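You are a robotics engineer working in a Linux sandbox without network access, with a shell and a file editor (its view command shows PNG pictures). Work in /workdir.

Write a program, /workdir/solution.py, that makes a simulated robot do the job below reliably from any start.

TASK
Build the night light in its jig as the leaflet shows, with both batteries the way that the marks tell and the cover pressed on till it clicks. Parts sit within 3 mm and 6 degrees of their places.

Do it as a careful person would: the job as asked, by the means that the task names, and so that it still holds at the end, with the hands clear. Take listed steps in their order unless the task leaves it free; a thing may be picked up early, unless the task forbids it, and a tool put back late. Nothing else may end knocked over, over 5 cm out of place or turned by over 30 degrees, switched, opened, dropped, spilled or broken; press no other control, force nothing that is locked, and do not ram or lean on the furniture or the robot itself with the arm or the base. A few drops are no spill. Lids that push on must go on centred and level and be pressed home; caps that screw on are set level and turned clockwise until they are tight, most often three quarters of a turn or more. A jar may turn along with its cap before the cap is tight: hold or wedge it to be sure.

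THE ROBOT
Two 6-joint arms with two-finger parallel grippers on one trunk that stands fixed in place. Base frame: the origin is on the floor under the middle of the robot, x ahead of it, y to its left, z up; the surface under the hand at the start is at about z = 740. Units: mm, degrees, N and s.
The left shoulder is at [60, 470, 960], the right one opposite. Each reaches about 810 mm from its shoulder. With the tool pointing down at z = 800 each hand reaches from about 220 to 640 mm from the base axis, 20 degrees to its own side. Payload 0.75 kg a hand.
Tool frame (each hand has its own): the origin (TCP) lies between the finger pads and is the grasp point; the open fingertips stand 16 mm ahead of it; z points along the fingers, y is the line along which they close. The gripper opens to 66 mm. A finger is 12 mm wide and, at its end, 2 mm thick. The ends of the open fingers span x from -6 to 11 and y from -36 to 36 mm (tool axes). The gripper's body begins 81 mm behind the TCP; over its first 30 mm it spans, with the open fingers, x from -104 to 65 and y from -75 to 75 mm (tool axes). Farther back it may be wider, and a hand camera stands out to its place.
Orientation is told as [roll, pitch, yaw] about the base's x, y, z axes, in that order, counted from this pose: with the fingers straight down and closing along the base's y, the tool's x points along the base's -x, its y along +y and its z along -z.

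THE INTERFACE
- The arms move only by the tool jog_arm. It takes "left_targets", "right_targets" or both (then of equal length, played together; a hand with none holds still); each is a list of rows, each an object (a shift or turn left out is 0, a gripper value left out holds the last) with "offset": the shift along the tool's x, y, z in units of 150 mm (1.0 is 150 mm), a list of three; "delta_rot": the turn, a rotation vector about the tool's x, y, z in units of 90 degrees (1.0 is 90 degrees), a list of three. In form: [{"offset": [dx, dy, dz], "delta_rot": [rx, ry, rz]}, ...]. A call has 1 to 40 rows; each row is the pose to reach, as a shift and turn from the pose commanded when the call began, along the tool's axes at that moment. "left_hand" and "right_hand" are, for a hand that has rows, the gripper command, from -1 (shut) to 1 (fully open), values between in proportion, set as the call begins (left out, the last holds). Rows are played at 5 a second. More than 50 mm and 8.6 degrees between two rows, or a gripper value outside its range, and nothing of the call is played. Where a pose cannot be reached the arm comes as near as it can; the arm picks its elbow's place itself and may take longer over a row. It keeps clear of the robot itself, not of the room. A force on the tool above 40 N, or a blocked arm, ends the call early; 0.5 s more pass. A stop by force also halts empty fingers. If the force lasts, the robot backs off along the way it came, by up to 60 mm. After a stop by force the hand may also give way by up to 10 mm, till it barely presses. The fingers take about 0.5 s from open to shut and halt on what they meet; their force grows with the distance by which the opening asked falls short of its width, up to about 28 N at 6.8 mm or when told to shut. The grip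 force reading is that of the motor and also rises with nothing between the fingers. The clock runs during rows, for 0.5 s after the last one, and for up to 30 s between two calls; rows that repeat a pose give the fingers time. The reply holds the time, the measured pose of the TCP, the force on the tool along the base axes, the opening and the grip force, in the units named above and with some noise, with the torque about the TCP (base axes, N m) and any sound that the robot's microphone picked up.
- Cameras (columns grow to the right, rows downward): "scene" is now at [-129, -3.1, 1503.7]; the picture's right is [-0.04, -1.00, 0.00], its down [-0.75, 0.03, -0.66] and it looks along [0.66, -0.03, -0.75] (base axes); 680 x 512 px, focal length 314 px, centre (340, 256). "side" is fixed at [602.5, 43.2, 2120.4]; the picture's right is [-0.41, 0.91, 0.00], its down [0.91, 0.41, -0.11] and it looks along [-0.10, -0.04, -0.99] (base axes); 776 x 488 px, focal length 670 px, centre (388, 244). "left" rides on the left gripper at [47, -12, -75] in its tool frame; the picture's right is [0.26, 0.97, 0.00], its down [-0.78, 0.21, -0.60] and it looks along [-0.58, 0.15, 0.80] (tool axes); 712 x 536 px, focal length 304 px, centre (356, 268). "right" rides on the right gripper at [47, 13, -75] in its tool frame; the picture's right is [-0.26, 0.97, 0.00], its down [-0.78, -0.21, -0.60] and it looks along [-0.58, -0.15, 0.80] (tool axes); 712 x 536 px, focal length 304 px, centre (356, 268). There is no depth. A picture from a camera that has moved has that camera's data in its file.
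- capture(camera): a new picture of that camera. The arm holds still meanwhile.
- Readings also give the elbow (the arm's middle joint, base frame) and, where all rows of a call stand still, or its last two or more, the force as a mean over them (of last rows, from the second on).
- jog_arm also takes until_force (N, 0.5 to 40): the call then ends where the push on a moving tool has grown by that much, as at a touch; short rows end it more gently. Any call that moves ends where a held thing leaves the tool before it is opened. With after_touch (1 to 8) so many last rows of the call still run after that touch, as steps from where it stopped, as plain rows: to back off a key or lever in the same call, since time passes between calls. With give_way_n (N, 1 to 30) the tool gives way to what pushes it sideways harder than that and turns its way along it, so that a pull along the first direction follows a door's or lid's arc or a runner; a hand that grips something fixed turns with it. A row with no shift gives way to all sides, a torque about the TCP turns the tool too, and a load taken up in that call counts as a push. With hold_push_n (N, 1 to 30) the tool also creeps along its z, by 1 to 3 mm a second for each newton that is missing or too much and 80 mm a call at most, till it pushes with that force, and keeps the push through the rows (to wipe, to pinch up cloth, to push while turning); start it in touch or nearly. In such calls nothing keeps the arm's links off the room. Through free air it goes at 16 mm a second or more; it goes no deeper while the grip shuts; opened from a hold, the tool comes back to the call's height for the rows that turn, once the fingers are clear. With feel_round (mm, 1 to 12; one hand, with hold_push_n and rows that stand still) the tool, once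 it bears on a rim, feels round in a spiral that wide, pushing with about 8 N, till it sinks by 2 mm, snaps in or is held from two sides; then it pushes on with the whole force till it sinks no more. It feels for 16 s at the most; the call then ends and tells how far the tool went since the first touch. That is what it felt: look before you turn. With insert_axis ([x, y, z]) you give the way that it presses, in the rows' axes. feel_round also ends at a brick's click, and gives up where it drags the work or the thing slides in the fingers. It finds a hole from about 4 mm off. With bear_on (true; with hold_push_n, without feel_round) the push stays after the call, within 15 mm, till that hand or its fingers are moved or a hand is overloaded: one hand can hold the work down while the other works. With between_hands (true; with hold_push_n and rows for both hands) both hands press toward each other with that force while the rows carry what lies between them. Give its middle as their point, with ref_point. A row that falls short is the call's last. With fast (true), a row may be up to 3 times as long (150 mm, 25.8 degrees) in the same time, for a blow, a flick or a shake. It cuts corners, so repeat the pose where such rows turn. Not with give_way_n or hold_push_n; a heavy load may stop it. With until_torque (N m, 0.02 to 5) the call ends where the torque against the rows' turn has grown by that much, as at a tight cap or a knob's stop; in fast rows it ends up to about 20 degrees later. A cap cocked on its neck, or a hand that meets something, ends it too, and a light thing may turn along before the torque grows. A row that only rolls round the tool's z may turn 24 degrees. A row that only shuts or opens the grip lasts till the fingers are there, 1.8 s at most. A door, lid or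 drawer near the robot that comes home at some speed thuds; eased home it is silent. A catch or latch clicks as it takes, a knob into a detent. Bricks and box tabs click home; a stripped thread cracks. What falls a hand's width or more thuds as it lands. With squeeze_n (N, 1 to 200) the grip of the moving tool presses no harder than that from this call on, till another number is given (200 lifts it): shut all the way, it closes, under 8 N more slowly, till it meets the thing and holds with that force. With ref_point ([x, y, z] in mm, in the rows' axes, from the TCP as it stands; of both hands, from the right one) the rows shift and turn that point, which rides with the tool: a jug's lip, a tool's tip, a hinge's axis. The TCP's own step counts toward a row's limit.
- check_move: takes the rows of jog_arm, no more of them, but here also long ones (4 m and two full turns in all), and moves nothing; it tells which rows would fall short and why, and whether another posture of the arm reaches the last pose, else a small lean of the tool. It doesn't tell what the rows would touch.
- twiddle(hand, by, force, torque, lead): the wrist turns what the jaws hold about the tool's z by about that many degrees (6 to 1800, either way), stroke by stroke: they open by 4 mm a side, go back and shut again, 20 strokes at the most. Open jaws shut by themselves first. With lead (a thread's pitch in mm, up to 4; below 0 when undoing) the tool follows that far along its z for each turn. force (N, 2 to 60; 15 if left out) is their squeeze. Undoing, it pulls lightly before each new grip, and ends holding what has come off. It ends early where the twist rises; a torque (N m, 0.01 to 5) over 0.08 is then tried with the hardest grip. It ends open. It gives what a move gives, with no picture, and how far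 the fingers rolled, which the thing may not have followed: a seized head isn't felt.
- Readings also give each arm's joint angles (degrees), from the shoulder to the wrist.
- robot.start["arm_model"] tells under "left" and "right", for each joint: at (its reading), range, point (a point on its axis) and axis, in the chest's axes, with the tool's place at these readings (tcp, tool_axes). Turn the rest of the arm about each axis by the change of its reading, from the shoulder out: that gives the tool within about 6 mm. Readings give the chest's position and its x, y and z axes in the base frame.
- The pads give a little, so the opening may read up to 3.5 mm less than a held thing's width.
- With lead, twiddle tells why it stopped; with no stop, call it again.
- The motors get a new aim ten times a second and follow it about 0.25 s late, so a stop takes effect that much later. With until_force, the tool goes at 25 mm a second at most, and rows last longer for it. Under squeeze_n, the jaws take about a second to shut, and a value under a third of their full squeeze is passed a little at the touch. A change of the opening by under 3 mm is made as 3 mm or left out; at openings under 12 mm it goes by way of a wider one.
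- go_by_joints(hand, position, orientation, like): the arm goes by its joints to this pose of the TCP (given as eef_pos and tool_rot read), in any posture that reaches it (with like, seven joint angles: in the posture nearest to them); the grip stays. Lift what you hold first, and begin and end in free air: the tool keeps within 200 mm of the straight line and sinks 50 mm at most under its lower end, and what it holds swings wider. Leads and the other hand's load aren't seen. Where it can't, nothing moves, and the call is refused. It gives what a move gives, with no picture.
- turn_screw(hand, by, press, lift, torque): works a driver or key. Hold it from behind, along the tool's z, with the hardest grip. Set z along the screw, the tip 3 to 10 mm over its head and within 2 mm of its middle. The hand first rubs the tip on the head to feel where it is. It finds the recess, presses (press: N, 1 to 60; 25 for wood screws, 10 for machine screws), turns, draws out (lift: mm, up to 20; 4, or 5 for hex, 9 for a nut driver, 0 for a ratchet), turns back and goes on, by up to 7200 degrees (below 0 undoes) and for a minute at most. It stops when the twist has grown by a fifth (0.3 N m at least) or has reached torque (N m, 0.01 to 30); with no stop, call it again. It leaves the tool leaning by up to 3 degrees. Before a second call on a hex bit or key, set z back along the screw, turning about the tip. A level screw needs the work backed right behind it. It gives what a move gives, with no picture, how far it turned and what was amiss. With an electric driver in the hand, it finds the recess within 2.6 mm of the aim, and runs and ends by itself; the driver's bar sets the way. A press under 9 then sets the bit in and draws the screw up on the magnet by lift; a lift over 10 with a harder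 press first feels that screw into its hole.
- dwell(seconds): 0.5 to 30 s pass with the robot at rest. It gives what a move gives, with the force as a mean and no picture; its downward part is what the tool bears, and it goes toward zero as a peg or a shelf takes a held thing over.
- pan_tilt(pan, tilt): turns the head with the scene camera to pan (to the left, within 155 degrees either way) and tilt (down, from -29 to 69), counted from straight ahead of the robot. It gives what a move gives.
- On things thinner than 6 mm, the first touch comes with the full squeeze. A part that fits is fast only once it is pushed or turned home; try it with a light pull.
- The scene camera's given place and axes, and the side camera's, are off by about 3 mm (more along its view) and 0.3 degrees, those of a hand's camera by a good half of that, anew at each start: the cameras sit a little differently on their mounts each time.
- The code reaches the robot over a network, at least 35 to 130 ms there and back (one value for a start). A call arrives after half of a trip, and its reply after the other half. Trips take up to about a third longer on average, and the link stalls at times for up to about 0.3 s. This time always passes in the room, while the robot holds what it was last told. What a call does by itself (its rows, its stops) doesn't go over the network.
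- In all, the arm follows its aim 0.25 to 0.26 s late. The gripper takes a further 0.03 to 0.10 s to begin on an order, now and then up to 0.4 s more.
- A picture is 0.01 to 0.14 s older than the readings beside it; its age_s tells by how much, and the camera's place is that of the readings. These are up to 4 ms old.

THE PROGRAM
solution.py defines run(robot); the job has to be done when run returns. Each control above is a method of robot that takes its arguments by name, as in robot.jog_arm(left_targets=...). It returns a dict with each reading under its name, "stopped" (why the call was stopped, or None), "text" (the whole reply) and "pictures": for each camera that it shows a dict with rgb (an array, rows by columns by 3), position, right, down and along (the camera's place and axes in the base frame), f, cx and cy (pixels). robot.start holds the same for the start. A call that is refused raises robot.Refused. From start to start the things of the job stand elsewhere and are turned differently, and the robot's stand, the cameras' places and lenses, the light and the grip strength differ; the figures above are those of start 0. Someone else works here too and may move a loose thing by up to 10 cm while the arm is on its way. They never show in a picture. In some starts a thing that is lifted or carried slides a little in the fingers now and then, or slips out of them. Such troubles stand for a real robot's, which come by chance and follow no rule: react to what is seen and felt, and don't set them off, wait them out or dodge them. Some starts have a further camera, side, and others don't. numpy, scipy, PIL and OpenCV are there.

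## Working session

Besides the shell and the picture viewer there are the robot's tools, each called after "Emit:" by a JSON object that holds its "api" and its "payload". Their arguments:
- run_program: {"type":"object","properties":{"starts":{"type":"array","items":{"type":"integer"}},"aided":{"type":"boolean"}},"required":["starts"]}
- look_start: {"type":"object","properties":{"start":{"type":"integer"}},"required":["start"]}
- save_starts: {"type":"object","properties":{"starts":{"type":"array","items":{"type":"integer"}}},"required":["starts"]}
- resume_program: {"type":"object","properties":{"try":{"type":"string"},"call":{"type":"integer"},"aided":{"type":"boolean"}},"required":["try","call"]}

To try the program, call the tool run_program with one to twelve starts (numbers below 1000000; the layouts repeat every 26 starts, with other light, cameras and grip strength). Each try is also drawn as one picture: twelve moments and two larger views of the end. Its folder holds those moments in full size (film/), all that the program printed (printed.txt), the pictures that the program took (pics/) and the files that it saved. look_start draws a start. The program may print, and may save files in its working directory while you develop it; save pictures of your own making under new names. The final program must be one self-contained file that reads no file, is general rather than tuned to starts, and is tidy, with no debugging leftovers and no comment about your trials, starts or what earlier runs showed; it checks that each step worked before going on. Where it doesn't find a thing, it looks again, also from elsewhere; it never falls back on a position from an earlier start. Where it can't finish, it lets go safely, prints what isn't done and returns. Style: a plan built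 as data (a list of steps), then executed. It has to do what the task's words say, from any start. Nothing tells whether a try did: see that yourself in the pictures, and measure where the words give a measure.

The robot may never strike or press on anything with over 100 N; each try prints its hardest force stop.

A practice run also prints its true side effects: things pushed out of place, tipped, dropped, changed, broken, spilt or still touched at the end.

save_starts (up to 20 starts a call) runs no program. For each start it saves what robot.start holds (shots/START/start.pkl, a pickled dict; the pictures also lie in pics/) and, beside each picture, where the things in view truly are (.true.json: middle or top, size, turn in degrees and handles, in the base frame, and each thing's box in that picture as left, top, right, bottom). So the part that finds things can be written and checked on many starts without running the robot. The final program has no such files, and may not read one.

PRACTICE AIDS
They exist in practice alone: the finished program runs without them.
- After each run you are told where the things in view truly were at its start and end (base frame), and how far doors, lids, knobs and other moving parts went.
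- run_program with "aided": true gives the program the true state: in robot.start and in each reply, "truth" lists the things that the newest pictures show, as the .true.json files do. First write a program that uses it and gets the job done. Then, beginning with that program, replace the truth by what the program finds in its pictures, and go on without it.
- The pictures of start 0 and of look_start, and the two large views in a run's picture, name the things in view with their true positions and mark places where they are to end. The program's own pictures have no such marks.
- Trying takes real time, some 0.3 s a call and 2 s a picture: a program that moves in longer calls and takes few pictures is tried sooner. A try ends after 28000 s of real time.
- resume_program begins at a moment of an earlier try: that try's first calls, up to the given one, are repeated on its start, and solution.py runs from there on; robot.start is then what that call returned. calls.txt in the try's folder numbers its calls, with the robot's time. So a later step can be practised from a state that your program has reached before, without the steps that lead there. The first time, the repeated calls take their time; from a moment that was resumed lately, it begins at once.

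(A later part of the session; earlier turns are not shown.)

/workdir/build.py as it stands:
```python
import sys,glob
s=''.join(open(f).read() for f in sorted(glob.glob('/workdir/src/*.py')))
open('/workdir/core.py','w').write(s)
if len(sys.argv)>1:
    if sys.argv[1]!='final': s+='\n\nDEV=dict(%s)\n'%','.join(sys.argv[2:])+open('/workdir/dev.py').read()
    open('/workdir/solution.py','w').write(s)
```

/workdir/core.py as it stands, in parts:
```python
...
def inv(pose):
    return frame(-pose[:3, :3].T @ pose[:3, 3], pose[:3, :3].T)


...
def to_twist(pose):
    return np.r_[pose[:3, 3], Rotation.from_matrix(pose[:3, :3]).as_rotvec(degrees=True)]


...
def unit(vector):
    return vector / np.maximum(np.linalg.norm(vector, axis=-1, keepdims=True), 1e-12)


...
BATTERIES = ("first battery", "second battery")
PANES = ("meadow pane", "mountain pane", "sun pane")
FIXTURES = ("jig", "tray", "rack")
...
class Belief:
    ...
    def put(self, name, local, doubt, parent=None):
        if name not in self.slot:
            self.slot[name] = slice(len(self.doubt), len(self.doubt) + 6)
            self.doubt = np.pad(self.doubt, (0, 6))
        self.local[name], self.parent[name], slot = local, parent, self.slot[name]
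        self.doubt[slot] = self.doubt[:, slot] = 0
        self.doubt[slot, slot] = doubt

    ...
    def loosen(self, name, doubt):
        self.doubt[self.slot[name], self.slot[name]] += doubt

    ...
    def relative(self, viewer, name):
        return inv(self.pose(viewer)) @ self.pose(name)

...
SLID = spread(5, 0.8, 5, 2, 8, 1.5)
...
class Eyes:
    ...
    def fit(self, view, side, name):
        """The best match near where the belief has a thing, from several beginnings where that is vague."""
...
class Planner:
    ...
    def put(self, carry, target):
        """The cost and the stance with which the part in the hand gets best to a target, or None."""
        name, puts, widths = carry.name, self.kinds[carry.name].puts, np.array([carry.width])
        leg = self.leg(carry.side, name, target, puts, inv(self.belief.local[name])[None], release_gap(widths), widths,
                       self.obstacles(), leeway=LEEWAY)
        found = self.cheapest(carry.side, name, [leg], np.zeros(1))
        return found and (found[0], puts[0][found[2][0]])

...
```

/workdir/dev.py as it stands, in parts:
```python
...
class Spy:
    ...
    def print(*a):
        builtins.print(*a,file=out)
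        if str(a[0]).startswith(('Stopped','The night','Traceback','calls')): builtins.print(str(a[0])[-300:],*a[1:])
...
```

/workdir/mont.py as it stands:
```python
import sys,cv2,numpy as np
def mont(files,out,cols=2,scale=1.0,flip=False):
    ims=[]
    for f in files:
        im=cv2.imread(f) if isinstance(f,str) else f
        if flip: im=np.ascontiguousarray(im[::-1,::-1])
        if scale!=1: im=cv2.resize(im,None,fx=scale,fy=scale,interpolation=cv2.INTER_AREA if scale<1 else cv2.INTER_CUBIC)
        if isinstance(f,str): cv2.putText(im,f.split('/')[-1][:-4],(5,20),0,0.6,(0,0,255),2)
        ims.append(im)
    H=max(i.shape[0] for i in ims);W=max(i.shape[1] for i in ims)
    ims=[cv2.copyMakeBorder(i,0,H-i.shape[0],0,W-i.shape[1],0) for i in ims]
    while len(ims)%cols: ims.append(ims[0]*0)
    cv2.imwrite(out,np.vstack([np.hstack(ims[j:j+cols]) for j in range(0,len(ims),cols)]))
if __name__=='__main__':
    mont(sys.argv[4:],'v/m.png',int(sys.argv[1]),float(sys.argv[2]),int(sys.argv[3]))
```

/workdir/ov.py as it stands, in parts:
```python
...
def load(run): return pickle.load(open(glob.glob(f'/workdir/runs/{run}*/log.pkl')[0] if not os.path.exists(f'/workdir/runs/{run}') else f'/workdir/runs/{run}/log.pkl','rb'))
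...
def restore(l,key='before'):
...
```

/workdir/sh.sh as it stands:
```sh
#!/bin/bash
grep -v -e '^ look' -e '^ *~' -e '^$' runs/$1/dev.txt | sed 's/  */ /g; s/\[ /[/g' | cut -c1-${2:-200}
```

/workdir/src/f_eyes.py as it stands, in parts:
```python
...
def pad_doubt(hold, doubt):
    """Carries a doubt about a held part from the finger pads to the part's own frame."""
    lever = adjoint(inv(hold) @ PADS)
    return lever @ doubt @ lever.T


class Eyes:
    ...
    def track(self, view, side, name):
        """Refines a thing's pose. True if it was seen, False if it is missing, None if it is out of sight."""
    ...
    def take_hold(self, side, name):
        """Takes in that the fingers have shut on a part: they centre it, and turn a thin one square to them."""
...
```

```bash
cd /workdir && cat > t_h.py <<'E'
from ov import *
for run,i,side,n in (('027_start64',60,'left','cover'),):
    L=load(run)['looks'];e,v,p=restore(L[61],'before');b=e.belief;h0=b.local[n].copy()
    e.take_hold(side,n);print('shift',to_twist(inv(h0)@b.local[n]))
    for j in (62,):
        e2,v,p=restore(L[j],'before');e2.belief.put(n,b.local[n],b.doubt[b.slot[n],b.slot[n]],side+' hand');e2.belief.loosen(n,pad_doubt(b.local[n],SLID)/4)
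        f=e2.fit(v,side,n);print(f.share,f.surprise,e2.track(v,side,n),to_twist(inv(b.local[n])@e2.belief.local[n]))
L=load('027_start84')['looks']
for i,n in((76,'meadow pane'),(77,'meadow pane'),(151,'mountain pane'),(152,'mountain pane'),(153,'mountain pane')):
    e,v,p=restore(L[i]);print(i,unit(e.belief.relative(n,L[i]['side']+' camera')[:3,3]-40*Z),e.track(v,L[i]['side'],n))
E
python t_h.py; python build.py dev
```

```text
shift [ 0.01 -1.91  0.84  0.   -0.    0.  ]
0.5093498616332325 7.1997876295087835 False [0. 0. 0. 0. 0. 0.]
76 [0.56 0.1  0.82] None
77 [-0.73 -0.65  0.22] True
151 [-0.57 -0.5   0.65] True
152 [0.46 0.04 0.88] None
153 [ 0.37 -0.49  0.79] True
```

Emit:
{"api": "run_program", "payload": {"starts": [84,64,86,87,88,89,90,91,92,93,94,95], "aided": true}}

```text
start 84: the program ran to its end; ended at 545 s after 317 calls; force stops 1, the hardest at 40 N; side effects: none; picture: runs/028_start84/film.png
truly, at the start (base frame, mm): light bar middle [600.0, 260.0, 759.0], turned -90.0 degrees; meadow pane middle [535.0, -250.0, 776.0], turned -90.0 degrees; mountain pane middle [600.0, -250.0, 795.0], turned -90.0 degrees; sun pane middle [665.0, -250.0, 814.0], turned -90.0 degrees; battery middle [453.0, 90.0, 747.0], turned 44.0 degrees; battery middle [473.0, -106.0, 747.0], turned 133.0 degrees; wooden cover middle [670.0, 260.0, 769.0], turned -90.0 degrees; night light chassis middle [590.0, 0.0, 764.0], turned -90.0 degrees
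truly, at the end (base frame, mm): light bar middle [590.0, 0.0, 777.0], turned -90.0 degrees; meadow pane middle [578.0, 0.0, 815.0], turned -90.0 degrees; mountain pane middle [590.0, 0.0, 834.0], turned -90.0 degrees; sun pane middle [600.0, -1.0, 852.0], turned -91.0 degrees; battery middle [590.0, 29.0, 765.0], turned -91.0 degrees; battery middle [590.0, -29.0, 765.0], turned -91.0 degrees; wooden cover middle [590.0, 0.0, 775.0], turned -90.0 degrees
The night light is built.
calls 317 pictures 113 real 967 cpu 37 MB 233

start 64: the program ran to its end; ended at 586 s after 329 calls; force stops 0; side effects: none; picture: runs/028_start64/film.png
truly, at the start (base frame, mm): light bar middle [550.0, 160.0, 759.0], turned -90.0 degrees; meadow pane middle [485.0, -350.0, 776.0], turned -90.0 degrees; mountain pane middle [550.0, -350.0, 795.0], turned -90.0 degrees; sun pane middle [615.0, -350.0, 814.0], turned -90.0 degrees; battery middle [572.0, 321.0, 747.0], turned -75.0 degrees; battery middle [477.0, -157.0, 747.0], turned 61.0 degrees; wooden cover middle [649.0, 140.0, 769.0], turned -109.0 degrees; night light chassis middle [540.0, -100.0, 764.0], turned -90.0 degrees
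truly, at the end (base frame, mm): light bar middle [540.0, -100.0, 777.0], turned -90.0 degrees; meadow pane middle [529.0, -100.0, 815.0], turned -90.0 degrees; mountain pane middle [540.0, -100.0, 834.0], turned -90.0 degrees; sun pane middle [552.0, -100.0, 852.0], turned -90.0 degrees; battery middle [540.0, -71.0, 766.0], turned -90.0 degrees; battery middle [540.0, -129.0, 766.0], turned -90.0 degrees; wooden cover middle [540.0, -100.0, 775.0], turned -90.0 degrees
The night light is built.
calls 329 pictures 117 real 988 cpu 54 MB 271

start 86: the program ran to its end; ended at 665 s after 385 calls; force stops 1, the hardest at 40 N; side effects: none; picture: runs/028_start86/film.png
truly, at the start (base frame, mm): light bar middle [600.0, 210.0, 759.0], turned -90.0 degrees; meadow pane middle [535.0, -300.0, 776.0], turned -90.0 degrees; mountain pane middle [600.0, -300.0, 795.0], turned -90.0 degrees; sun pane middle [665.0, -300.0, 814.0], turned -90.0 degrees; battery middle [412.0, 53.0, 747.0], turned 42.0 degrees; battery middle [437.0, -106.0, 747.0], turned 114.0 degrees; wooden cover middle [470.0, 224.0, 767.0], turned -81.0 degrees; night light chassis middle [590.0, -50.0, 764.0], turned -90.0 degrees
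truly, at the end (base frame, mm): light bar middle [590.0, -49.0, 777.0], turned -90.0 degrees; meadow pane middle [578.0, -50.0, 815.0], turned -90.0 degrees; mountain pane middle [590.0, -51.0, 834.0], turned -90.0 degrees; sun pane middle [600.0, -50.0, 852.0], turned -90.0 degrees; battery middle [590.0, -21.0, 766.0], turned -90.0 degrees; battery middle [590.0, -79.0, 765.0], turned -90.0 degrees; wooden cover middle [590.0, -50.0, 775.0], turned 90.0 degrees
The night light is built.
calls 385 pictures 130 real 1093 cpu 57 MB 280

start 87: the program ran to its end; ended at 493 s after 292 calls; force stops 0; side effects: none; picture: runs/028_start87/film.png
truly, at the start (base frame, mm): light bar middle [550.0, 260.0, 759.0], turned -90.0 degrees; meadow pane middle [485.0, -250.0, 776.0], turned -90.0 degrees; mountain pane middle [550.0, -250.0, 795.0], turned -90.0 degrees; sun pane middle [615.0, -250.0, 814.0], turned -90.0 degrees; battery middle [422.0, 299.0, 752.0], turned -12.0 degrees; battery middle [449.0, -38.0, 747.0], turned 36.0 degrees; wooden cover middle [666.0, 341.0, 766.0], turned 100.0 degrees; night light chassis middle [540.0, 0.0, 764.0], turned -90.0 degrees
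truly, at the end (base frame, mm): light bar middle [539.0, 0.0, 777.0], turned -90.0 degrees; meadow pane middle [528.0, 0.0, 815.0], turned -90.0 degrees; mountain pane middle [540.0, 0.0, 834.0], turned -90.0 degrees; sun pane middle [552.0, 0.0, 852.0], turned -90.0 degrees; battery middle [540.0, 29.0, 765.0], turned -89.0 degrees; battery middle [540.0, -29.0, 766.0], turned -90.0 degrees; wooden cover middle [540.0, 0.0, 775.0], turned 90.0 degrees
The night light is built.
calls 292 pictures 106 real 879 cpu 34 MB 231

start 88: the program ran to its end; ended at 561 s after 307 calls; force stops 0; side effects: none; picture: runs/028_start88/film.png
truly, at the start (base frame, mm): light bar middle [550.0, 260.0, 759.0], turned -90.0 degrees; meadow pane middle [485.0, -250.0, 776.0], turned -90.0 degrees; mountain pane middle [550.0, -250.0, 795.0], turned -90.0 degrees; sun pane middle [615.0, -250.0, 814.0], turned -90.0 degrees; battery middle [442.0, 35.0, 747.0], turned 23.0 degrees; battery middle [420.0, 221.0, 752.0], turned -5.0 degrees; wooden cover middle [618.0, 288.0, 769.0], turned 96.0 degrees; night light chassis middle [540.0, 0.0, 764.0], turned -90.0 degrees
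truly, at the end (base frame, mm): light bar middle [540.0, 0.0, 777.0], turned -90.0 degrees; meadow pane middle [528.0, 0.0, 815.0], turned -90.0 degrees; mountain pane middle [537.0, 0.0, 834.0], turned -90.0 degrees; sun pane middle [552.0, 0.0, 852.0], turned -90.0 degrees; battery middle [540.0, -29.0, 765.0], turned -90.0 degrees; battery middle [540.0, 29.0, 766.0], turned -89.0 degrees; wooden cover middle [540.0, 0.0, 775.0], turned 90.0 degrees
The night light is built.
calls 307 pictures 108 real 982 cpu 54 MB 248

start 89: the program ran to its end; ended at 522 s after 294 calls; force stops 0; side effects: none; picture: runs/028_start89/film.png
truly, at the start (base frame, mm): light bar middle [550.0, 260.0, 759.0], turned -90.0 degrees; meadow pane middle [485.0, -250.0, 776.0], turned -90.0 degrees; mountain pane middle [550.0, -250.0, 795.0], turned -90.0 degrees; sun pane middle [615.0, -250.0, 814.0], turned -90.0 degrees; battery middle [385.0, 226.0, 747.0], turned 133.0 degrees; battery middle [487.0, -14.0, 747.0], turned 94.0 degrees; wooden cover middle [404.0, 104.0, 766.0], turned 43.0 degrees; night light chassis middle [540.0, 0.0, 764.0], turned -90.0 degrees
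truly, at the end (base frame, mm): light bar middle [540.0, 0.0, 777.0], turned -90.0 degrees; meadow pane middle [528.0, 0.0, 815.0], turned -90.0 degrees; mountain pane middle [540.0, 0.0, 834.0], turned -90.0 degrees; sun pane middle [552.0, 1.0, 852.0], turned -90.0 degrees; battery middle [540.0, 29.0, 766.0], turned -90.0 degrees; battery middle [540.0, -29.0, 765.0], turned -90.0 degrees; wooden cover middle [540.0, 0.0, 775.0], turned -90.0 degrees
The night light is built.
calls 294 pictures 106 real 914 cpu 37 MB 229

start 90: the program ran to its end; ended at 822 s after 152 calls; force stops 0; side effects: none; picture: runs/028_start90/film.png
truly, at the start (base frame, mm): light bar middle [550.0, 160.0, 759.0], turned -90.0 degrees; meadow pane middle [485.0, -350.0, 776.0], turned -90.0 degrees; mountain pane middle [550.0, -350.0, 795.0], turned -90.0 degrees; sun pane middle [615.0, -350.0, 814.0], turned -90.0 degrees; battery middle [572.0, 321.0, 747.0], turned -75.0 degrees; battery middle [477.0, -157.0, 747.0], turned 61.0 degrees; wooden cover middle [649.0, 140.0, 769.0], turned -109.0 degrees; night light chassis middle [540.0, -100.0, 764.0], turned -90.0 degrees
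truly, at the end (base frame, mm): light bar middle [550.0, 160.0, 759.0], turned -90.0 degrees; meadow pane middle [485.0, -350.0, 776.0], turned -90.0 degrees; mountain pane middle [550.0, -350.0, 795.0], turned -90.0 degrees; sun pane middle [615.0, -350.0, 814.0], turned -90.0 degrees; battery middle [541.0, -71.0, 765.0], turned -90.0 degrees; battery middle [477.0, -157.0, 747.0], turned 61.0 degrees; wooden cover middle [649.0, 140.0, 769.0], turned -109.0 degrees
Stopped because neither hand can take the second battery to its seat. Not done: fit the second battery; fit the light bar; fit the cover; fit the meadow pane; fit the mountain pane; fit the sun pane; take the hands clear
calls 152 pictures 53 real 1949 cpu 1030 MB 185

start 91: the program ran to its end; ended at 464 s after 274 calls; force stops 0; side effects: none; picture: runs/028_start91/film.png
truly, at the start (base frame, mm): light bar middle [550.0, 310.0, 759.0], turned -90.0 degrees; meadow pane middle [485.0, -200.0, 776.0], turned -90.0 degrees; mountain pane middle [550.0, -200.0, 795.0], turned -90.0 degrees; sun pane middle [615.0, -200.0, 814.0], turned -90.0 degrees; battery middle [367.0, 121.0, 747.0], turned -22.0 degrees; battery middle [503.0, 353.0, 755.0], turned 98.0 degrees; wooden cover middle [620.0, 310.0, 769.0], turned -90.0 degrees; night light chassis middle [540.0, 50.0, 764.0], turned -90.0 degrees
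truly, at the end (base frame, mm): light bar middle [540.0, 50.0, 777.0], turned -90.0 degrees; meadow pane middle [528.0, 50.0, 815.0], turned -90.0 degrees; mountain pane middle [540.0, 50.0, 834.0], turned -90.0 degrees; sun pane middle [552.0, 50.0, 852.0], turned -90.0 degrees; battery middle [540.0, 21.0, 765.0], turned -90.0 degrees; battery middle [540.0, 79.0, 765.0], turned -89.0 degrees; wooden cover middle [540.0, 50.0, 775.0], turned -90.0 degrees
The night light is built.
calls 274 pictures 103 real 844 cpu 36 MB 233

start 92: the program ran to its end; ended at 591 s after 343 calls; force stops 0; side effects: none; picture: runs/028_start92/film.png
truly, at the start (base frame, mm): light bar middle [600.0, 210.0, 759.0], turned -90.0 degrees; meadow pane middle [535.0, -300.0, 776.0], turned -90.0 degrees; mountain pane middle [600.0, -300.0, 795.0], turned -90.0 degrees; sun pane middle [665.0, -300.0, 814.0], turned -90.0 degrees; battery middle [446.0, -53.0, 747.0], turned 100.0 degrees; battery middle [662.0, 211.0, 755.0], turned -12.0 degrees; wooden cover middle [454.0, 207.0, 766.0], turned 73.0 degrees
truly, at the end (base frame, mm): light bar middle [590.0, -50.0, 777.0], turned -90.0 degrees; meadow pane middle [577.0, -50.0, 815.0], turned -90.0 degrees; mountain pane middle [590.0, -50.0, 834.0], turned -90.0 degrees; sun pane middle [597.0, -50.0, 852.0], turned -90.0 degrees; battery middle [590.0, -79.0, 765.0], turned -90.0 degrees; battery middle [590.0, -21.0, 765.0], turned -91.0 degrees; wooden cover middle [590.0, -50.0, 775.0], turned 90.0 degrees
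The night light is built.
calls 343 pictures 120 real 1061 cpu 55 MB 265

start 93: the program ran to its end; ended at 660 s after 364 calls; force stops 0; side effects: none; picture: runs/028_start93/film.png
truly, at the start (base frame, mm): light bar middle [600.0, 210.0, 759.0], turned -90.0 degrees; meadow pane middle [535.0, -300.0, 776.0], turned -90.0 degrees; mountain pane middle [600.0, -300.0, 795.0], turned -90.0 degrees; sun pane middle [665.0, -300.0, 814.0], turned -90.0 degrees; battery middle [471.0, 78.0, 747.0], turned -175.0 degrees; battery middle [491.0, 163.0, 755.0], turned -173.0 degrees; wooden cover middle [403.0, -52.0, 761.0], turned 128.0 degrees; night light chassis middle [590.0, -50.0, 764.0], turned -90.0 degrees
truly, at the end (base frame, mm): light bar middle [590.0, -50.0, 777.0], turned -90.0 degrees; meadow pane middle [578.0, -49.0, 815.0], turned -90.0 degrees; mountain pane middle [590.0, -50.0, 834.0], turned -90.0 degrees; sun pane middle [602.0, -50.0, 852.0], turned -90.0 degrees; battery middle [590.0, -79.0, 765.0], turned -90.0 degrees; battery middle [590.0, -21.0, 765.0], turned -90.0 degrees; wooden cover middle [590.0, -50.0, 775.0], turned 90.0 degrees
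The night light is built.
calls 364 pictures 123 real 1115 cpu 51 MB 258

start 94: the program ran to its end; ended at 534 s after 306 calls; force stops 0; side effects: none; picture: runs/028_start94/film.png
truly, at the start (base frame, mm): light bar middle [550.0, 310.0, 759.0], turned -90.0 degrees; meadow pane middle [485.0, -200.0, 776.0], turned -90.0 degrees; mountain pane middle [550.0, -200.0, 795.0], turned -90.0 degrees; sun pane middle [615.0, -200.0, 814.0], turned -90.0 degrees; battery middle [620.0, 245.0, 755.0], turned -6.0 degrees; battery middle [736.0, 304.0, 747.0], turned 103.0 degrees; wooden cover middle [335.0, 29.0, 761.0], turned -67.0 degrees; night light chassis middle [540.0, 50.0, 764.0], turned -90.0 degrees
truly, at the end (base frame, mm): light bar middle [540.0, 50.0, 777.0], turned -90.0 degrees; meadow pane middle [528.0, 50.0, 815.0], turned -90.0 degrees; mountain pane middle [540.0, 50.0, 834.0], turned -90.0 degrees; sun pane middle [557.0, 50.0, 852.0], turned -90.0 degrees; battery middle [540.0, 21.0, 765.0], turned -90.0 degrees; battery middle [540.0, 79.0, 765.0], turned -90.0 degrees; wooden cover middle [540.0, 50.0, 775.0], turned 90.0 degrees
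The night light is built.
calls 306 pictures 110 real 993 cpu 43 MB 225

start 95: the program ran to its end; ended at 1367 s after 554 calls; force stops 0; side effects: none; picture: runs/028_start95/film.png
truly, at the start (base frame, mm): light bar middle [550.0, 160.0, 759.0], turned -90.0 degrees; meadow pane middle [485.0, -350.0, 776.0], turned -90.0 degrees; mountain pane middle [550.0, -350.0, 795.0], turned -90.0 degrees; sun pane middle [615.0, -350.0, 814.0], turned -90.0 degrees; battery middle [418.0, -95.0, 747.0], turned 117.0 degrees; battery middle [613.0, -197.0, 747.0], turned 142.0 degrees; wooden cover middle [553.0, 342.0, 761.0], turned 2.0 degrees; night light chassis middle [540.0, -100.0, 764.0], turned -90.0 degrees
truly, at the end (base frame, mm): 
Stopped because the light bar is nowhere to be seen. Not done: fit the light bar; fit the cover; fit the meadow pane; fit the mountain pane; fit the sun pane; take the hands clear
calls 554 pictures 235 real 2208 cpu 499 MB 337
```

```bash
cd /workdir && ./sm.sh 028 | sed 's/| The night.*//; s/{#[0-9]* neither hand can take the second battery to its seat}/N/g' | cut -c1-800; ./sh.sh 028_start90 175 | head -50
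```

```text
028_start64 [firs] L0>rest R1 {#53 the first battery is not where it was} srch(16 first battery False) R1. push+ [seco] R4r-6. push+ [ligh] L1>rest R1. [cove] L42r23 {#205 the left arm can't get there from where it stands}. push+ [mead] R0. [moun] R0. [sun] R0. [withdraw] 
028_start84 [firs] L5. push- push+ [seco] R6. push- push+ [ligh] L13r6. [cove] L14r8. push- push+ [mead] R5. [moun] R7. [sun] R17r4. [withdraw] 
028_start86 [firs] L0>rest R7. push- push+ [seco] R3. push- push+ [ligh] L1>rest R8.. [cove] L0>rest R5r4. push+ [mead] R2... [moun] R2. [sun] R21r6 <!#360 jog_arm stops so far: 1, the hardest at 40 N stopped in row 10 (right hand): the force on the tool passe> {#360 the right arm was stopped: stopped in row 10 (right hand): the force on the t}. [withdraw] 
028_start87 [firs] L7. push+ [seco] R1>rest R2. push+ [ligh] L1. [cove] L7r4. push+ [mead] R1. [moun] R1. [sun] R1. [withdraw] 
028_start88 [firs] L2r6 [seco] L5. push- push+ [ligh] L1>rest R3. [cove] L1. push+ [mead] R1. [moun] R1. [sun] R1. [withdraw] 
028_start89 [firs] L2. push+ [seco] R4e>rest R2. push+ [ligh] L1. [cove] L1. push+ [mead] R1. [moun] R1. [sun] R1. [withdraw] 
028_start90 [firs] L0>rest R1. push- push+ [seco] R3r-6 {#111 the fingers missed the second battery} N N N N N N N N N N N N N N N N N N N [withdraw] | Stopped because neither hand can take the second battery to its seat.  | calls 152 pictures 53 real 1949 cpu 1030 MB 185
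028_start91 [firs] L1. push+ [seco] L3r6. push+ [ligh] L3r3.. [cove] L0. push+ [mead] R2. [moun] R2. [sun] R2. [withdraw] 
028_start92 [firs] L14. push- push+ [seco] R7r-12. push+ [ligh] L2>rest R9.. [cove] srch(58 cover True) L0>rest R6r4. push+ [mead] R2. [moun] R3. [sun] R21r6.. [withdraw] 
028_start93 [firs] L1>rest R7 {#55 the first battery is not where it was} R9r6. push- push+ [seco] L0>rest R3. push+ [ligh] L2>rest R5. [cove] R3r4. push+ [mead] R1. [moun] R1. [sun] R7r4. [withdraw] 
028_start94 [firs] srch(9 light bar False) L9er-12>rest L1 [seco] L2. push+ [ligh] L0. [cove] L2r4. push+ [mead] R2.... [moun] R2. [sun] R2. [withdraw] 
028_start95 [firs] R0. push+ [seco] R2. push+ [ligh] L1>rest R1 <!#131 jog_arm stopped in row 13 (right hand): the held thing left the tool; the commanded pose is now the meas> {#131 the right arm was stopped: stopped in row 13 (right hand): the held thing lef} srch(42 light bar False) srch(44 light bar False) srch(45 light bar False) srch(46 light bar False) srch(47 light bar False) srch(48 light bar False) srch(49 light bar False) srch(50 light bar False) srch(51 light bar False) srch(52 light bar False) srch(53 light bar False) srch(54 light bar False) {#162 the light bar is nowhere to be seen} srch(56 light bar False) srch(57 light bar False) srch(58 light bar False) srch(59 light bar False) srch(60 light bar False) srch(61 light bar False) srch(62 light bar False) srch(63 light bar Fa
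== 0 make_way #0
== 1 take_stock #4
 survey 0 (#6) jig 535 -100 -90; tray 544 160 -90; rack 552 -350 -88; leafle 739 -81 -93; cover 649 143 70; light 546 159 -90; first 476 -157 55; second 562 336 108
== 2 study_jig left #6
== 3 study_jig right #15
== 4 seat first battery #24
 - locate #24
 ?9 tray True 0.28 of 46 s0.4 / 0.93 of 59 s0.5 moved [-4.3 2.8 -0.2 0. 0. 0.4] 
 ?whiter -0.35 look 9
 plan first battery left w14/25 cost 0.6 along 0 z -5 lean 0 cam up roll 0 REST [340. 0.] 150 (6 s)
 - pick #26
 ?10 first battery True 0.61 of 58 s0.9 / 0.72 of 57 s0.3 moved [0.3 -0.1 -0.6 0.1 -0.1 -0.2] vs truth [-1.1 6.4 -0. ] -0.2
 ?11 first battery True 0.59 of 60 s0.4 / 0.73 of 59 s0.3 moved [0. 0.1 -0. 0. -0.1 -0.1] vs truth [-1. 6.4 0. ] -0.3
 ?12 first battery True 0.59 of 60 s0.2 / 0.73 of 58 s0.3 moved [0. -0. 0. 0. -0. -0.] vs truth [-1.1 6.4 0. ] -0.3
 gap 12.5 F 32.3 off plan [-0.2 0. -1.4 -0. 0. 0. ]
 - lay_down #37
 - release #42
 - locate #44
 ?14 first battery True 0.07 of 43 s0.1 / 1.00 of 42 s1.0 moved [0.7 -7.9 2.3 0. -0. -0. ] vs truth [2.3 3.6 -0.1] 1.0
 plan first battery right w14/25 cost 1.7 along -1 z -3 lean -18 cam up roll 0 (0 s)
 - pick #47
 gap 12.5 F 32.8 off plan [-0.5 0. -1.1 -0. -0.3 -0. ]
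 - insert #59
 misfit 17 over 32.8 beside 2.5 [-0.4 2.2 32.7 0.5 0.3 -0.2] vs truth [0.5 3.4 -0.6] 0.2
 ?19 first battery True 0.68 of 71 s0.7 / 0.74 of 72 s0.4 moved [-0.9 -0.2 0.1 -0. 0.5 -0.1] vs truth [-0.1 4.2 -0.4] 0.1
 peck [-0.4 0. 4.6 0. -0. 0.2]
 misfit 25 over 4.5 beside 0.7 [-0.4 -0.5 4.4 -0.2 -0.4 0.4] vs truth [-0.2 4.4 -0.8] 0.7
 pushed (6, 11) False moved [0.7 0. -2.1]
 - release #78
 - locate #80
 ?27 first battery True 0.68 of 76 s0.7 / 0.90 of 76 s0.3 moved [0.7 -0.4 -1.4 0. -0.6 -0.1] vs truth [0.3 4. -1.3] 0.5
 misfit 27 over 2.0 beside 0.1 [0.1 -0. 1.9 0.3 0.2 0.1] vs truth [0.3 4. -1.3] 0.5
 misfit 27 over 2.0 beside 0.1 [0.1 -0. 1.9 0.3 0.2 0.1] vs truth [0.3 4. -1.3] 0.5
 - press #82
 !#94 jog_arm 14 heard: snap
 pushed (8, 14, 22, 30) True moved [-0.1 1. -4. ]
== 5 seat second battery #96
 - locate #96
 plan second battery right w14/25 cost 3.3 along -4 z -3 lean 0 cam up roll -6 (1 s)
 - pick #99
 ?31 second battery True 0.66 of 58 s0.6 / 0.97 of 54 s0.9 moved [2.4 -0.4 -4.4 -0. -0.2 0.1] vs truth [2.5 5.7 -4.2] 0.7
 TROUBLE #111 the fingers missed the second battery
 - locate #111
 TROUBLE #114 neither hand can take the second battery to its seat
 - locate #114
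 TROUBLE #116 neither hand can take the second battery to its seat
 - locate #116
 TROUBLE #118 neither hand can take the second battery to its seat
 - locate #118
 TROUBLE #120 neither hand can take the second battery to its seat
```

```bash
cd /workdir && ./sh.sh 028_start95 175 | sed -n '/== 6/,$p' | head -60
```

```text
== 6 seat light bar #94
 - locate #94
 plan light bar left w36/47 cost 1.6 along 0 z 2 lean 6 cam up roll 0 REST [340. 0.] -90 (12 s)
 - pick #96
 gap 34.6 F 32.6 off plan [0.4 -0.1 -2.6 -0.2 -0.1 -0.1]
 - lay_down #108
 - release #113
 - locate #115
 plan light bar right w36/47 cost 1.7 along -1 z 3 lean -12 cam up roll 0 (1 s)
 - pick #118
 gap 34.6 F 33.0 off plan [0.2 0. -0.7 0.1 -0. 0. ]
 - insert #130
 !#131 jog_arm stopped in row 13 (right hand): the held thing left the tool; the commanded pose is now the measured one
 TROUBLE #131 the right arm was stopped: stopped in row 13 (right hand): the held thing left the tool; the commanded pose is now the measured one
 - release #132
 - locate #134
 ?42 light bar False 0.19 of 400 s3.0 / 0.25 of 395 s2.3 moved [0. 0. 0. 0. 0. 0.] vs truth [204.8 -103. 88.8] -1.6
 search 42 light bar False 
 survey 43 (#140) light 586 -208 -95
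 ?44 light bar False 0.03 of 327 s1.7 / 0.04 of 296 s1.3 moved [0. 0. 0. 0. 0. 0.] vs truth [243.7 -208.6 -13.6] -6.2
 search 44 light bar False 
 ?45 light bar False 0.09 of 401 s2.6 / 0.04 of 384 s1.9 moved [0. 0. 0. 0. 0. 0.] vs truth [260.9 -214.6 -13.6] 12.6
 search 45 light bar False 
 ?46 light bar False 0.04 of 299 s1.7 / 0.06 of 207 s1.7 moved [0. 0. 0. 0. 0. 0.] vs truth [220.7 -211.4 -13.6] -28.5
 search 46 light bar False 
 search 47 light bar False 
 search 48 light bar False 
 search 49 light bar False 
 search 50 light bar False 
 search 51 light bar False 
 search 52 light bar False 
 search 53 light bar False 
 search 54 light bar False 
 TROUBLE #162 the light bar is nowhere to be seen
 - locate #162
 survey 55 (#166) light 585 -207 -96
 ?56 light bar False 0.06 of 284 s1.8 / 0.07 of 222 s1.4 moved [0. 0. 0. 0. 0. 0.] vs truth [242.8 -208.4 -13.6] -6.7
 search 56 light bar False 
 ?57 light bar False 0.04 of 396 s2.4 / 0.08 of 400 s2.3 moved [0. 0. 0. 0. 0. 0.] vs truth [260.5 -215.4 -13.6] 13.4
 search 57 light bar False 
 ?58 light bar False 0.04 of 260 s2.0 / 0.02 of 204 s1.8 moved [0. 0. 0. 0. 0. 0.] vs truth [220.6 -211.2 -13.6] -28.6
 search 58 light bar False 
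 search 59 light bar False 
 search 60 light bar False 
 search 61 light bar False 
 search 62 light bar False 
 search 63 light bar False 
 search 64 light bar False 
 search 65 light bar False 
 search 66 light bar False 
 TROUBLE #188 the light bar is nowhere to be seen
 - locate #188
 survey 67 (#192) light 585 -207 -96
 ?68 light bar False 0.05 of 291 s1.9 / 0.05 of 357 s1.9 moved [0. 0. 0. 0. 0. 0.] vs truth [242.7 -208.4 -13.6] -7.4
 search 68 light bar False 
 ?69 light bar False 0.08 of 403 s3.1 / 0.08 of 400 s2.1 moved [0. 0. 0. 0. 0. 0.] vs truth [259.8 -215.8 -12.9] 14.5
 search 69 light bar False 
 ?70 light bar False 0.04 of 253 s2.0 / 0.03 of 181 s1.8 moved [0. 0. 0. 0. 0. 0.] vs truth [220.7 -211.3 -13.6] -28.6
 search 70 light bar False 
 search 71 light bar False 
```

```bash
cd /workdir && ls && wc -l src/*.py && ./sm.sh 028
```

```text
an11.py
an11b.py
an14.py
an4.py
an_f.py
an_g.py
an_h.py
an_n.py
an_s.py
an_t.py
base.py
build.py
core.py
dev.py
e1.py
e2.py
ed.py
ends.pkl
exp.py
lg.py
mont.py
offline.py
old
ov.py
pics
plot.py
rd.py
runs
sh.sh
shots
sm.sh
solution.py
src
srch.pkl
start0
sur.pkl
sur2.pkl
t1.py
t2.py
t3.py
t_all.sh
t_dbg.py
t_e2.py
t_ends.py
t_h.py
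t_hunt.py
t_ns.py
t_plan.py
t_r.py
t_s2.py
t_s3.py
t_s4.py
t_s5.py
t_s6.py
t_share.py
t_sur.py
t_v.py
t_w2.py
t_white.py
tv.pkl
v
view_starts.py
vis.py
   190 src/a_geom.py
   178 src/b_things.py
   197 src/c_vision.py
   227 src/d_arms.py
   101 src/e_belief.py
   278 src/f_eyes.py
   281 src/g_planner.py
    90 src/h_hands.py
   416 src/i_builder.py
  1958 total
028_start64 [firs] L0>rest R1 {#53 the first battery is not where it was} srch(16 first battery False) R1. push+ [seco] R4r-6. push+ [ligh] L1>rest R1. [cove] L42r23 {#205 the left arm can't get there from where it stands}. push+ [mead] R0. [moun] R0. [sun] R0. [withdraw] | The night light is built. | calls 329 pictures 117 real 988 cpu 54 MB 271
028_start84 [firs] L5. push- push+ [seco] R6. push- push+ [ligh] L13r6. [cove] L14r8. push- push+ [mead] R5. [moun] R7. [sun] R17r4. [withdraw] | The night light is built. | calls 317 pictures 113 real 967 cpu 37 MB 233
028_start86 [firs] L0>rest R7. push- push+ [seco] R3. push- push+ [ligh] L1>rest R8.. [cove] L0>rest R5r4. push+ [mead] R2... [moun] R2. [sun] R21r6 <!#360 jog_arm stops so far: 1, the hardest at 40 N stopped in row 10 (right hand): the force on the tool passe> {#360 the right arm was stopped: stopped in row 10 (right hand): the force on the t}. [withdraw] | The night light is built. | calls 385 pictures 130 real 1093 cpu 57 MB 280
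028_start87 [firs] L7. push+ [seco] R1>rest R2. push+ [ligh] L1. [cove] L7r4. push+ [mead] R1. [moun] R1. [sun] R1. [withdraw] | The night light is built. | calls 292 pictures 106 real 879 cpu 34 MB 231
028_start88 [firs] L2r6 [seco] L5. push- push+ [ligh] L1>rest R3. [cove] L1. push+ [mead] R1. [moun] R1. [sun] R1. [withdraw] | The night light is built. | calls 307 pictures 108 real 982 cpu 54 MB 248
028_start89 [firs] L2. push+ [seco] R4e>rest R2. push+ [ligh] L1. [cove] L1. push+ [mead] R1. [moun] R1. [sun] R1. [withdraw] | The night light is built. | calls 294 pictures 106 real 914 cpu 37 MB 229
028_start90 [firs] L0>rest R1. push- push+ [seco] R3r-6 {#111 the fingers missed the second battery} {#114 neither hand can take the second battery to its seat} {#116 neither hand can take the second battery to its seat} {#118 neither hand can take the second battery to its seat} {#120 neither hand can take the second battery to its seat} {#122 neither hand can take the second battery to its seat} {#124 neither hand can take the second battery to its seat} {#126 neither hand can take the second battery to its seat} {#128 neither hand can take the second battery to its seat} {#130 neither hand can take the second battery to its seat} {#132 neither hand can take the second battery to its seat} {#134 neither hand can take the second battery to its seat} {#136 neither hand can take the second battery to its seat} {#138 neither hand can take the second battery to its seat} {#140 neither hand can take the second battery to its seat} {#142 neither hand can take the second battery to its seat} {#144 neither hand can take the second battery to its seat} {#146 neither hand can take the second battery to its seat} {#148 neither hand can take the second battery to its seat} {#150 neither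 hand can take the second battery to its seat} [withdraw] | Stopped because neither hand can take the second battery to its seat.  | calls 152 pictures 53 real 1949 cpu 1030 MB 185
028_start91 [firs] L1. push+ [seco] L3r6. push+ [ligh] L3r3.. [cove] L0. push+ [mead] R2. [moun] R2. [sun] R2. [withdraw] | The night light is built. | calls 274 pictures 103 real 844 cpu 36 MB 233
028_start92 [firs] L14. push- push+ [seco] R7r-12. push+ [ligh] L2>rest R9.. [cove] srch(58 cover True) L0>rest R6r4. push+ [mead] R2. [moun] R3. [sun] R21r6.. [withdraw] | The night light is built. | calls 343 pictures 120 real 1061 cpu 55 MB 265
028_start93 [firs] L1>rest R7 {#55 the first battery is not where it was} R9r6. push- push+ [seco] L0>rest R3. push+ [ligh] L2>rest R5. [cove] R3r4. push+ [mead] R1. [moun] R1. [sun] R7r4. [withdraw] | The night light is built. | calls 364 pictures 123 real 1115 cpu 51 MB 258
028_start94 [firs] srch(9 light bar False) L9er-12>rest L1 [seco] L2. push+ [ligh] L0. [cove] L2r4. push+ [mead] R2.... [moun] R2. [sun] R2. [withdraw] | The night light is built. | calls 306 pictures 110 real 993 cpu 43 MB 225
028_start95 [firs] R0. push+ [seco] R2. push+ [ligh] L1>rest R1 <!#131 jog_arm stopped in row 13 (right hand): the held thing left the tool; the commanded pose is now the meas> {#131 the right arm was stopped: stopped in row 13 (right hand): the held thing lef} srch(42 light bar False) srch(44 light bar False) srch(45 light bar False) srch(46 light bar False) srch(47 light bar False) srch(48 light bar False) srch(49 light bar False) srch(50 light bar False) srch(51 light bar False) srch(52 light bar False) srch(53 light bar False) srch(54 light bar False) {#162 the light bar is nowhere to be seen} srch(56 light bar False) srch(57 light bar False) srch(58 light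 bar False) srch(59 light bar False) srch(60 light bar False) srch(61 light bar False) srch(62 light bar False) srch(63 light bar False) srch(64 light bar False) srch(65 light bar False) srch(66 light bar False) {#188 the light bar is nowhere to be seen} srch(68 light bar False) srch(69 light bar False) srch(70 light bar False) srch(71 light bar False) srch(72 light bar False) srch(73 light bar False) srch(74 light bar False) srch(75 light bar False) srch(76 light bar False) srch(77 light bar False) srch(78 light bar False) {#214 the light bar is nowhere to be seen} srch(80 light bar False) srch(81 light bar False) srch(82 light bar False) srch(83 light bar False) srch(84 light bar False) srch(85 light bar False) srch(86 light bar False) srch(87 light bar False) srch(88 light bar False) srch(89 light bar False) srch(90 light bar False) {#240 the light bar is nowhere to be seen} srch(92 light bar False) srch(93 light bar False) srch(94 light bar False) srch(95 light bar False) srch(96 light bar False) srch(97 light bar False) srch(98 light bar False) srch(99 light bar False) srch(100 light bar False) srch(101 light bar False) srch(102 light bar False) {#266 the light bar is nowhere to be seen} srch(104 light bar False) srch(105 light bar False) srch(106 light bar False) srch(107 light bar False) srch(108 light bar False) srch(109 light bar False) srch(110 light bar False) srch(111 light bar False) srch(112 light bar False) srch(113 light bar False) srch(114 light bar False) {#292 the light bar is nowhere to be seen} srch(116 light bar False) srch(117 light bar False) srch(118 light bar False) srch(119 light bar False) srch(120 light bar False) srch(121 light bar False) srch(122 light bar False) srch(123 light bar False) srch(124 light bar False) srch(125 light bar False)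 srch(126 light bar False) {#318 the light bar is nowhere to be seen} srch(128 light bar False) srch(129 light bar False) srch(130 light bar False) srch(131 light bar False) srch(132 light bar False) srch(133 light bar False) srch(134 light bar False) srch(135 light bar False) srch(136 light bar False) srch(137 light bar False) srch(138 light bar False) {#344 the light bar is nowhere to be seen} srch(140 light bar False) srch(141 light bar False) srch(142 light bar False) srch(143 light bar False) srch(144 light bar False) srch(145 light bar False) srch(146 light bar False) srch(147 light bar False) srch(148 light bar False) srch(149 light bar False) srch(150 light bar False) {#370 the light bar is nowhere to be seen} srch(152 light bar False) srch(153 light bar False) srch(154 light bar False) srch(155 light bar False) srch(156 light bar False) srch(157 light bar False) srch(158 light bar False) srch(159 light bar False) srch(160 light bar False) srch(161 light bar False) srch(162 light bar False) {#396 the light bar is nowhere to be seen} srch(164 light bar False) srch(165 light bar False) srch(166 light bar False) srch(167 light bar False) srch(168 light bar False) srch(169 light bar False) srch(170 light bar False) srch(171 light bar False) srch(172 light bar False) srch(173 light bar False) srch(174 light bar False) {#422 the light bar is nowhere to be seen} srch(176 light bar False) srch(177 light bar False) srch(178 light bar False) srch(179 light bar False) srch(180 light bar False) srch(181 light bar False) srch(182 light bar False) srch(183 light bar False) srch(184 light bar False) srch(185 light bar False) srch(186 light bar False) {#448 the light bar is nowhere to be seen} srch(188 light bar False) srch(189 light bar False) srch(190 light bar False) srch(191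 light bar False) srch(192 light bar False) srch(193 light bar False) srch(194 light bar False) srch(195 light bar False) srch(196 light bar False) srch(197 light bar False) srch(198 light bar False) {#474 the light bar is nowhere to be seen} srch(200 light bar False) srch(201 light bar False) srch(202 light bar False) srch(203 light bar False) srch(204 light bar False) srch(205 light bar False) srch(206 light bar False) srch(207 light bar False) srch(208 light bar False) srch(209 light bar False) srch(210 light bar False) {#500 the light bar is nowhere to be seen} srch(212 light bar False) srch(213 light bar False) srch(214 light bar False) srch(215 light bar False) srch(216 light bar False) srch(217 light bar False) srch(218 light bar False) srch(219 light bar False) srch(220 light bar False) srch(221 light bar False) srch(222 light bar False) {#526 the light bar is nowhere to be seen} srch(224 light bar False) srch(225 light bar False) srch(226 light bar False) srch(227 light bar False) srch(228 light bar False) srch(229 light bar False) srch(230 light bar False) srch(231 light bar False) srch(232 light bar False) srch(233 light bar False) srch(234 light bar False) {#552 the light bar is nowhere to be seen} [withdraw] | Stopped because the light bar is nowhere to be seen. Not done: fit the | calls 554 pictures 235 real 2208 cpu 499 MB 337
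```

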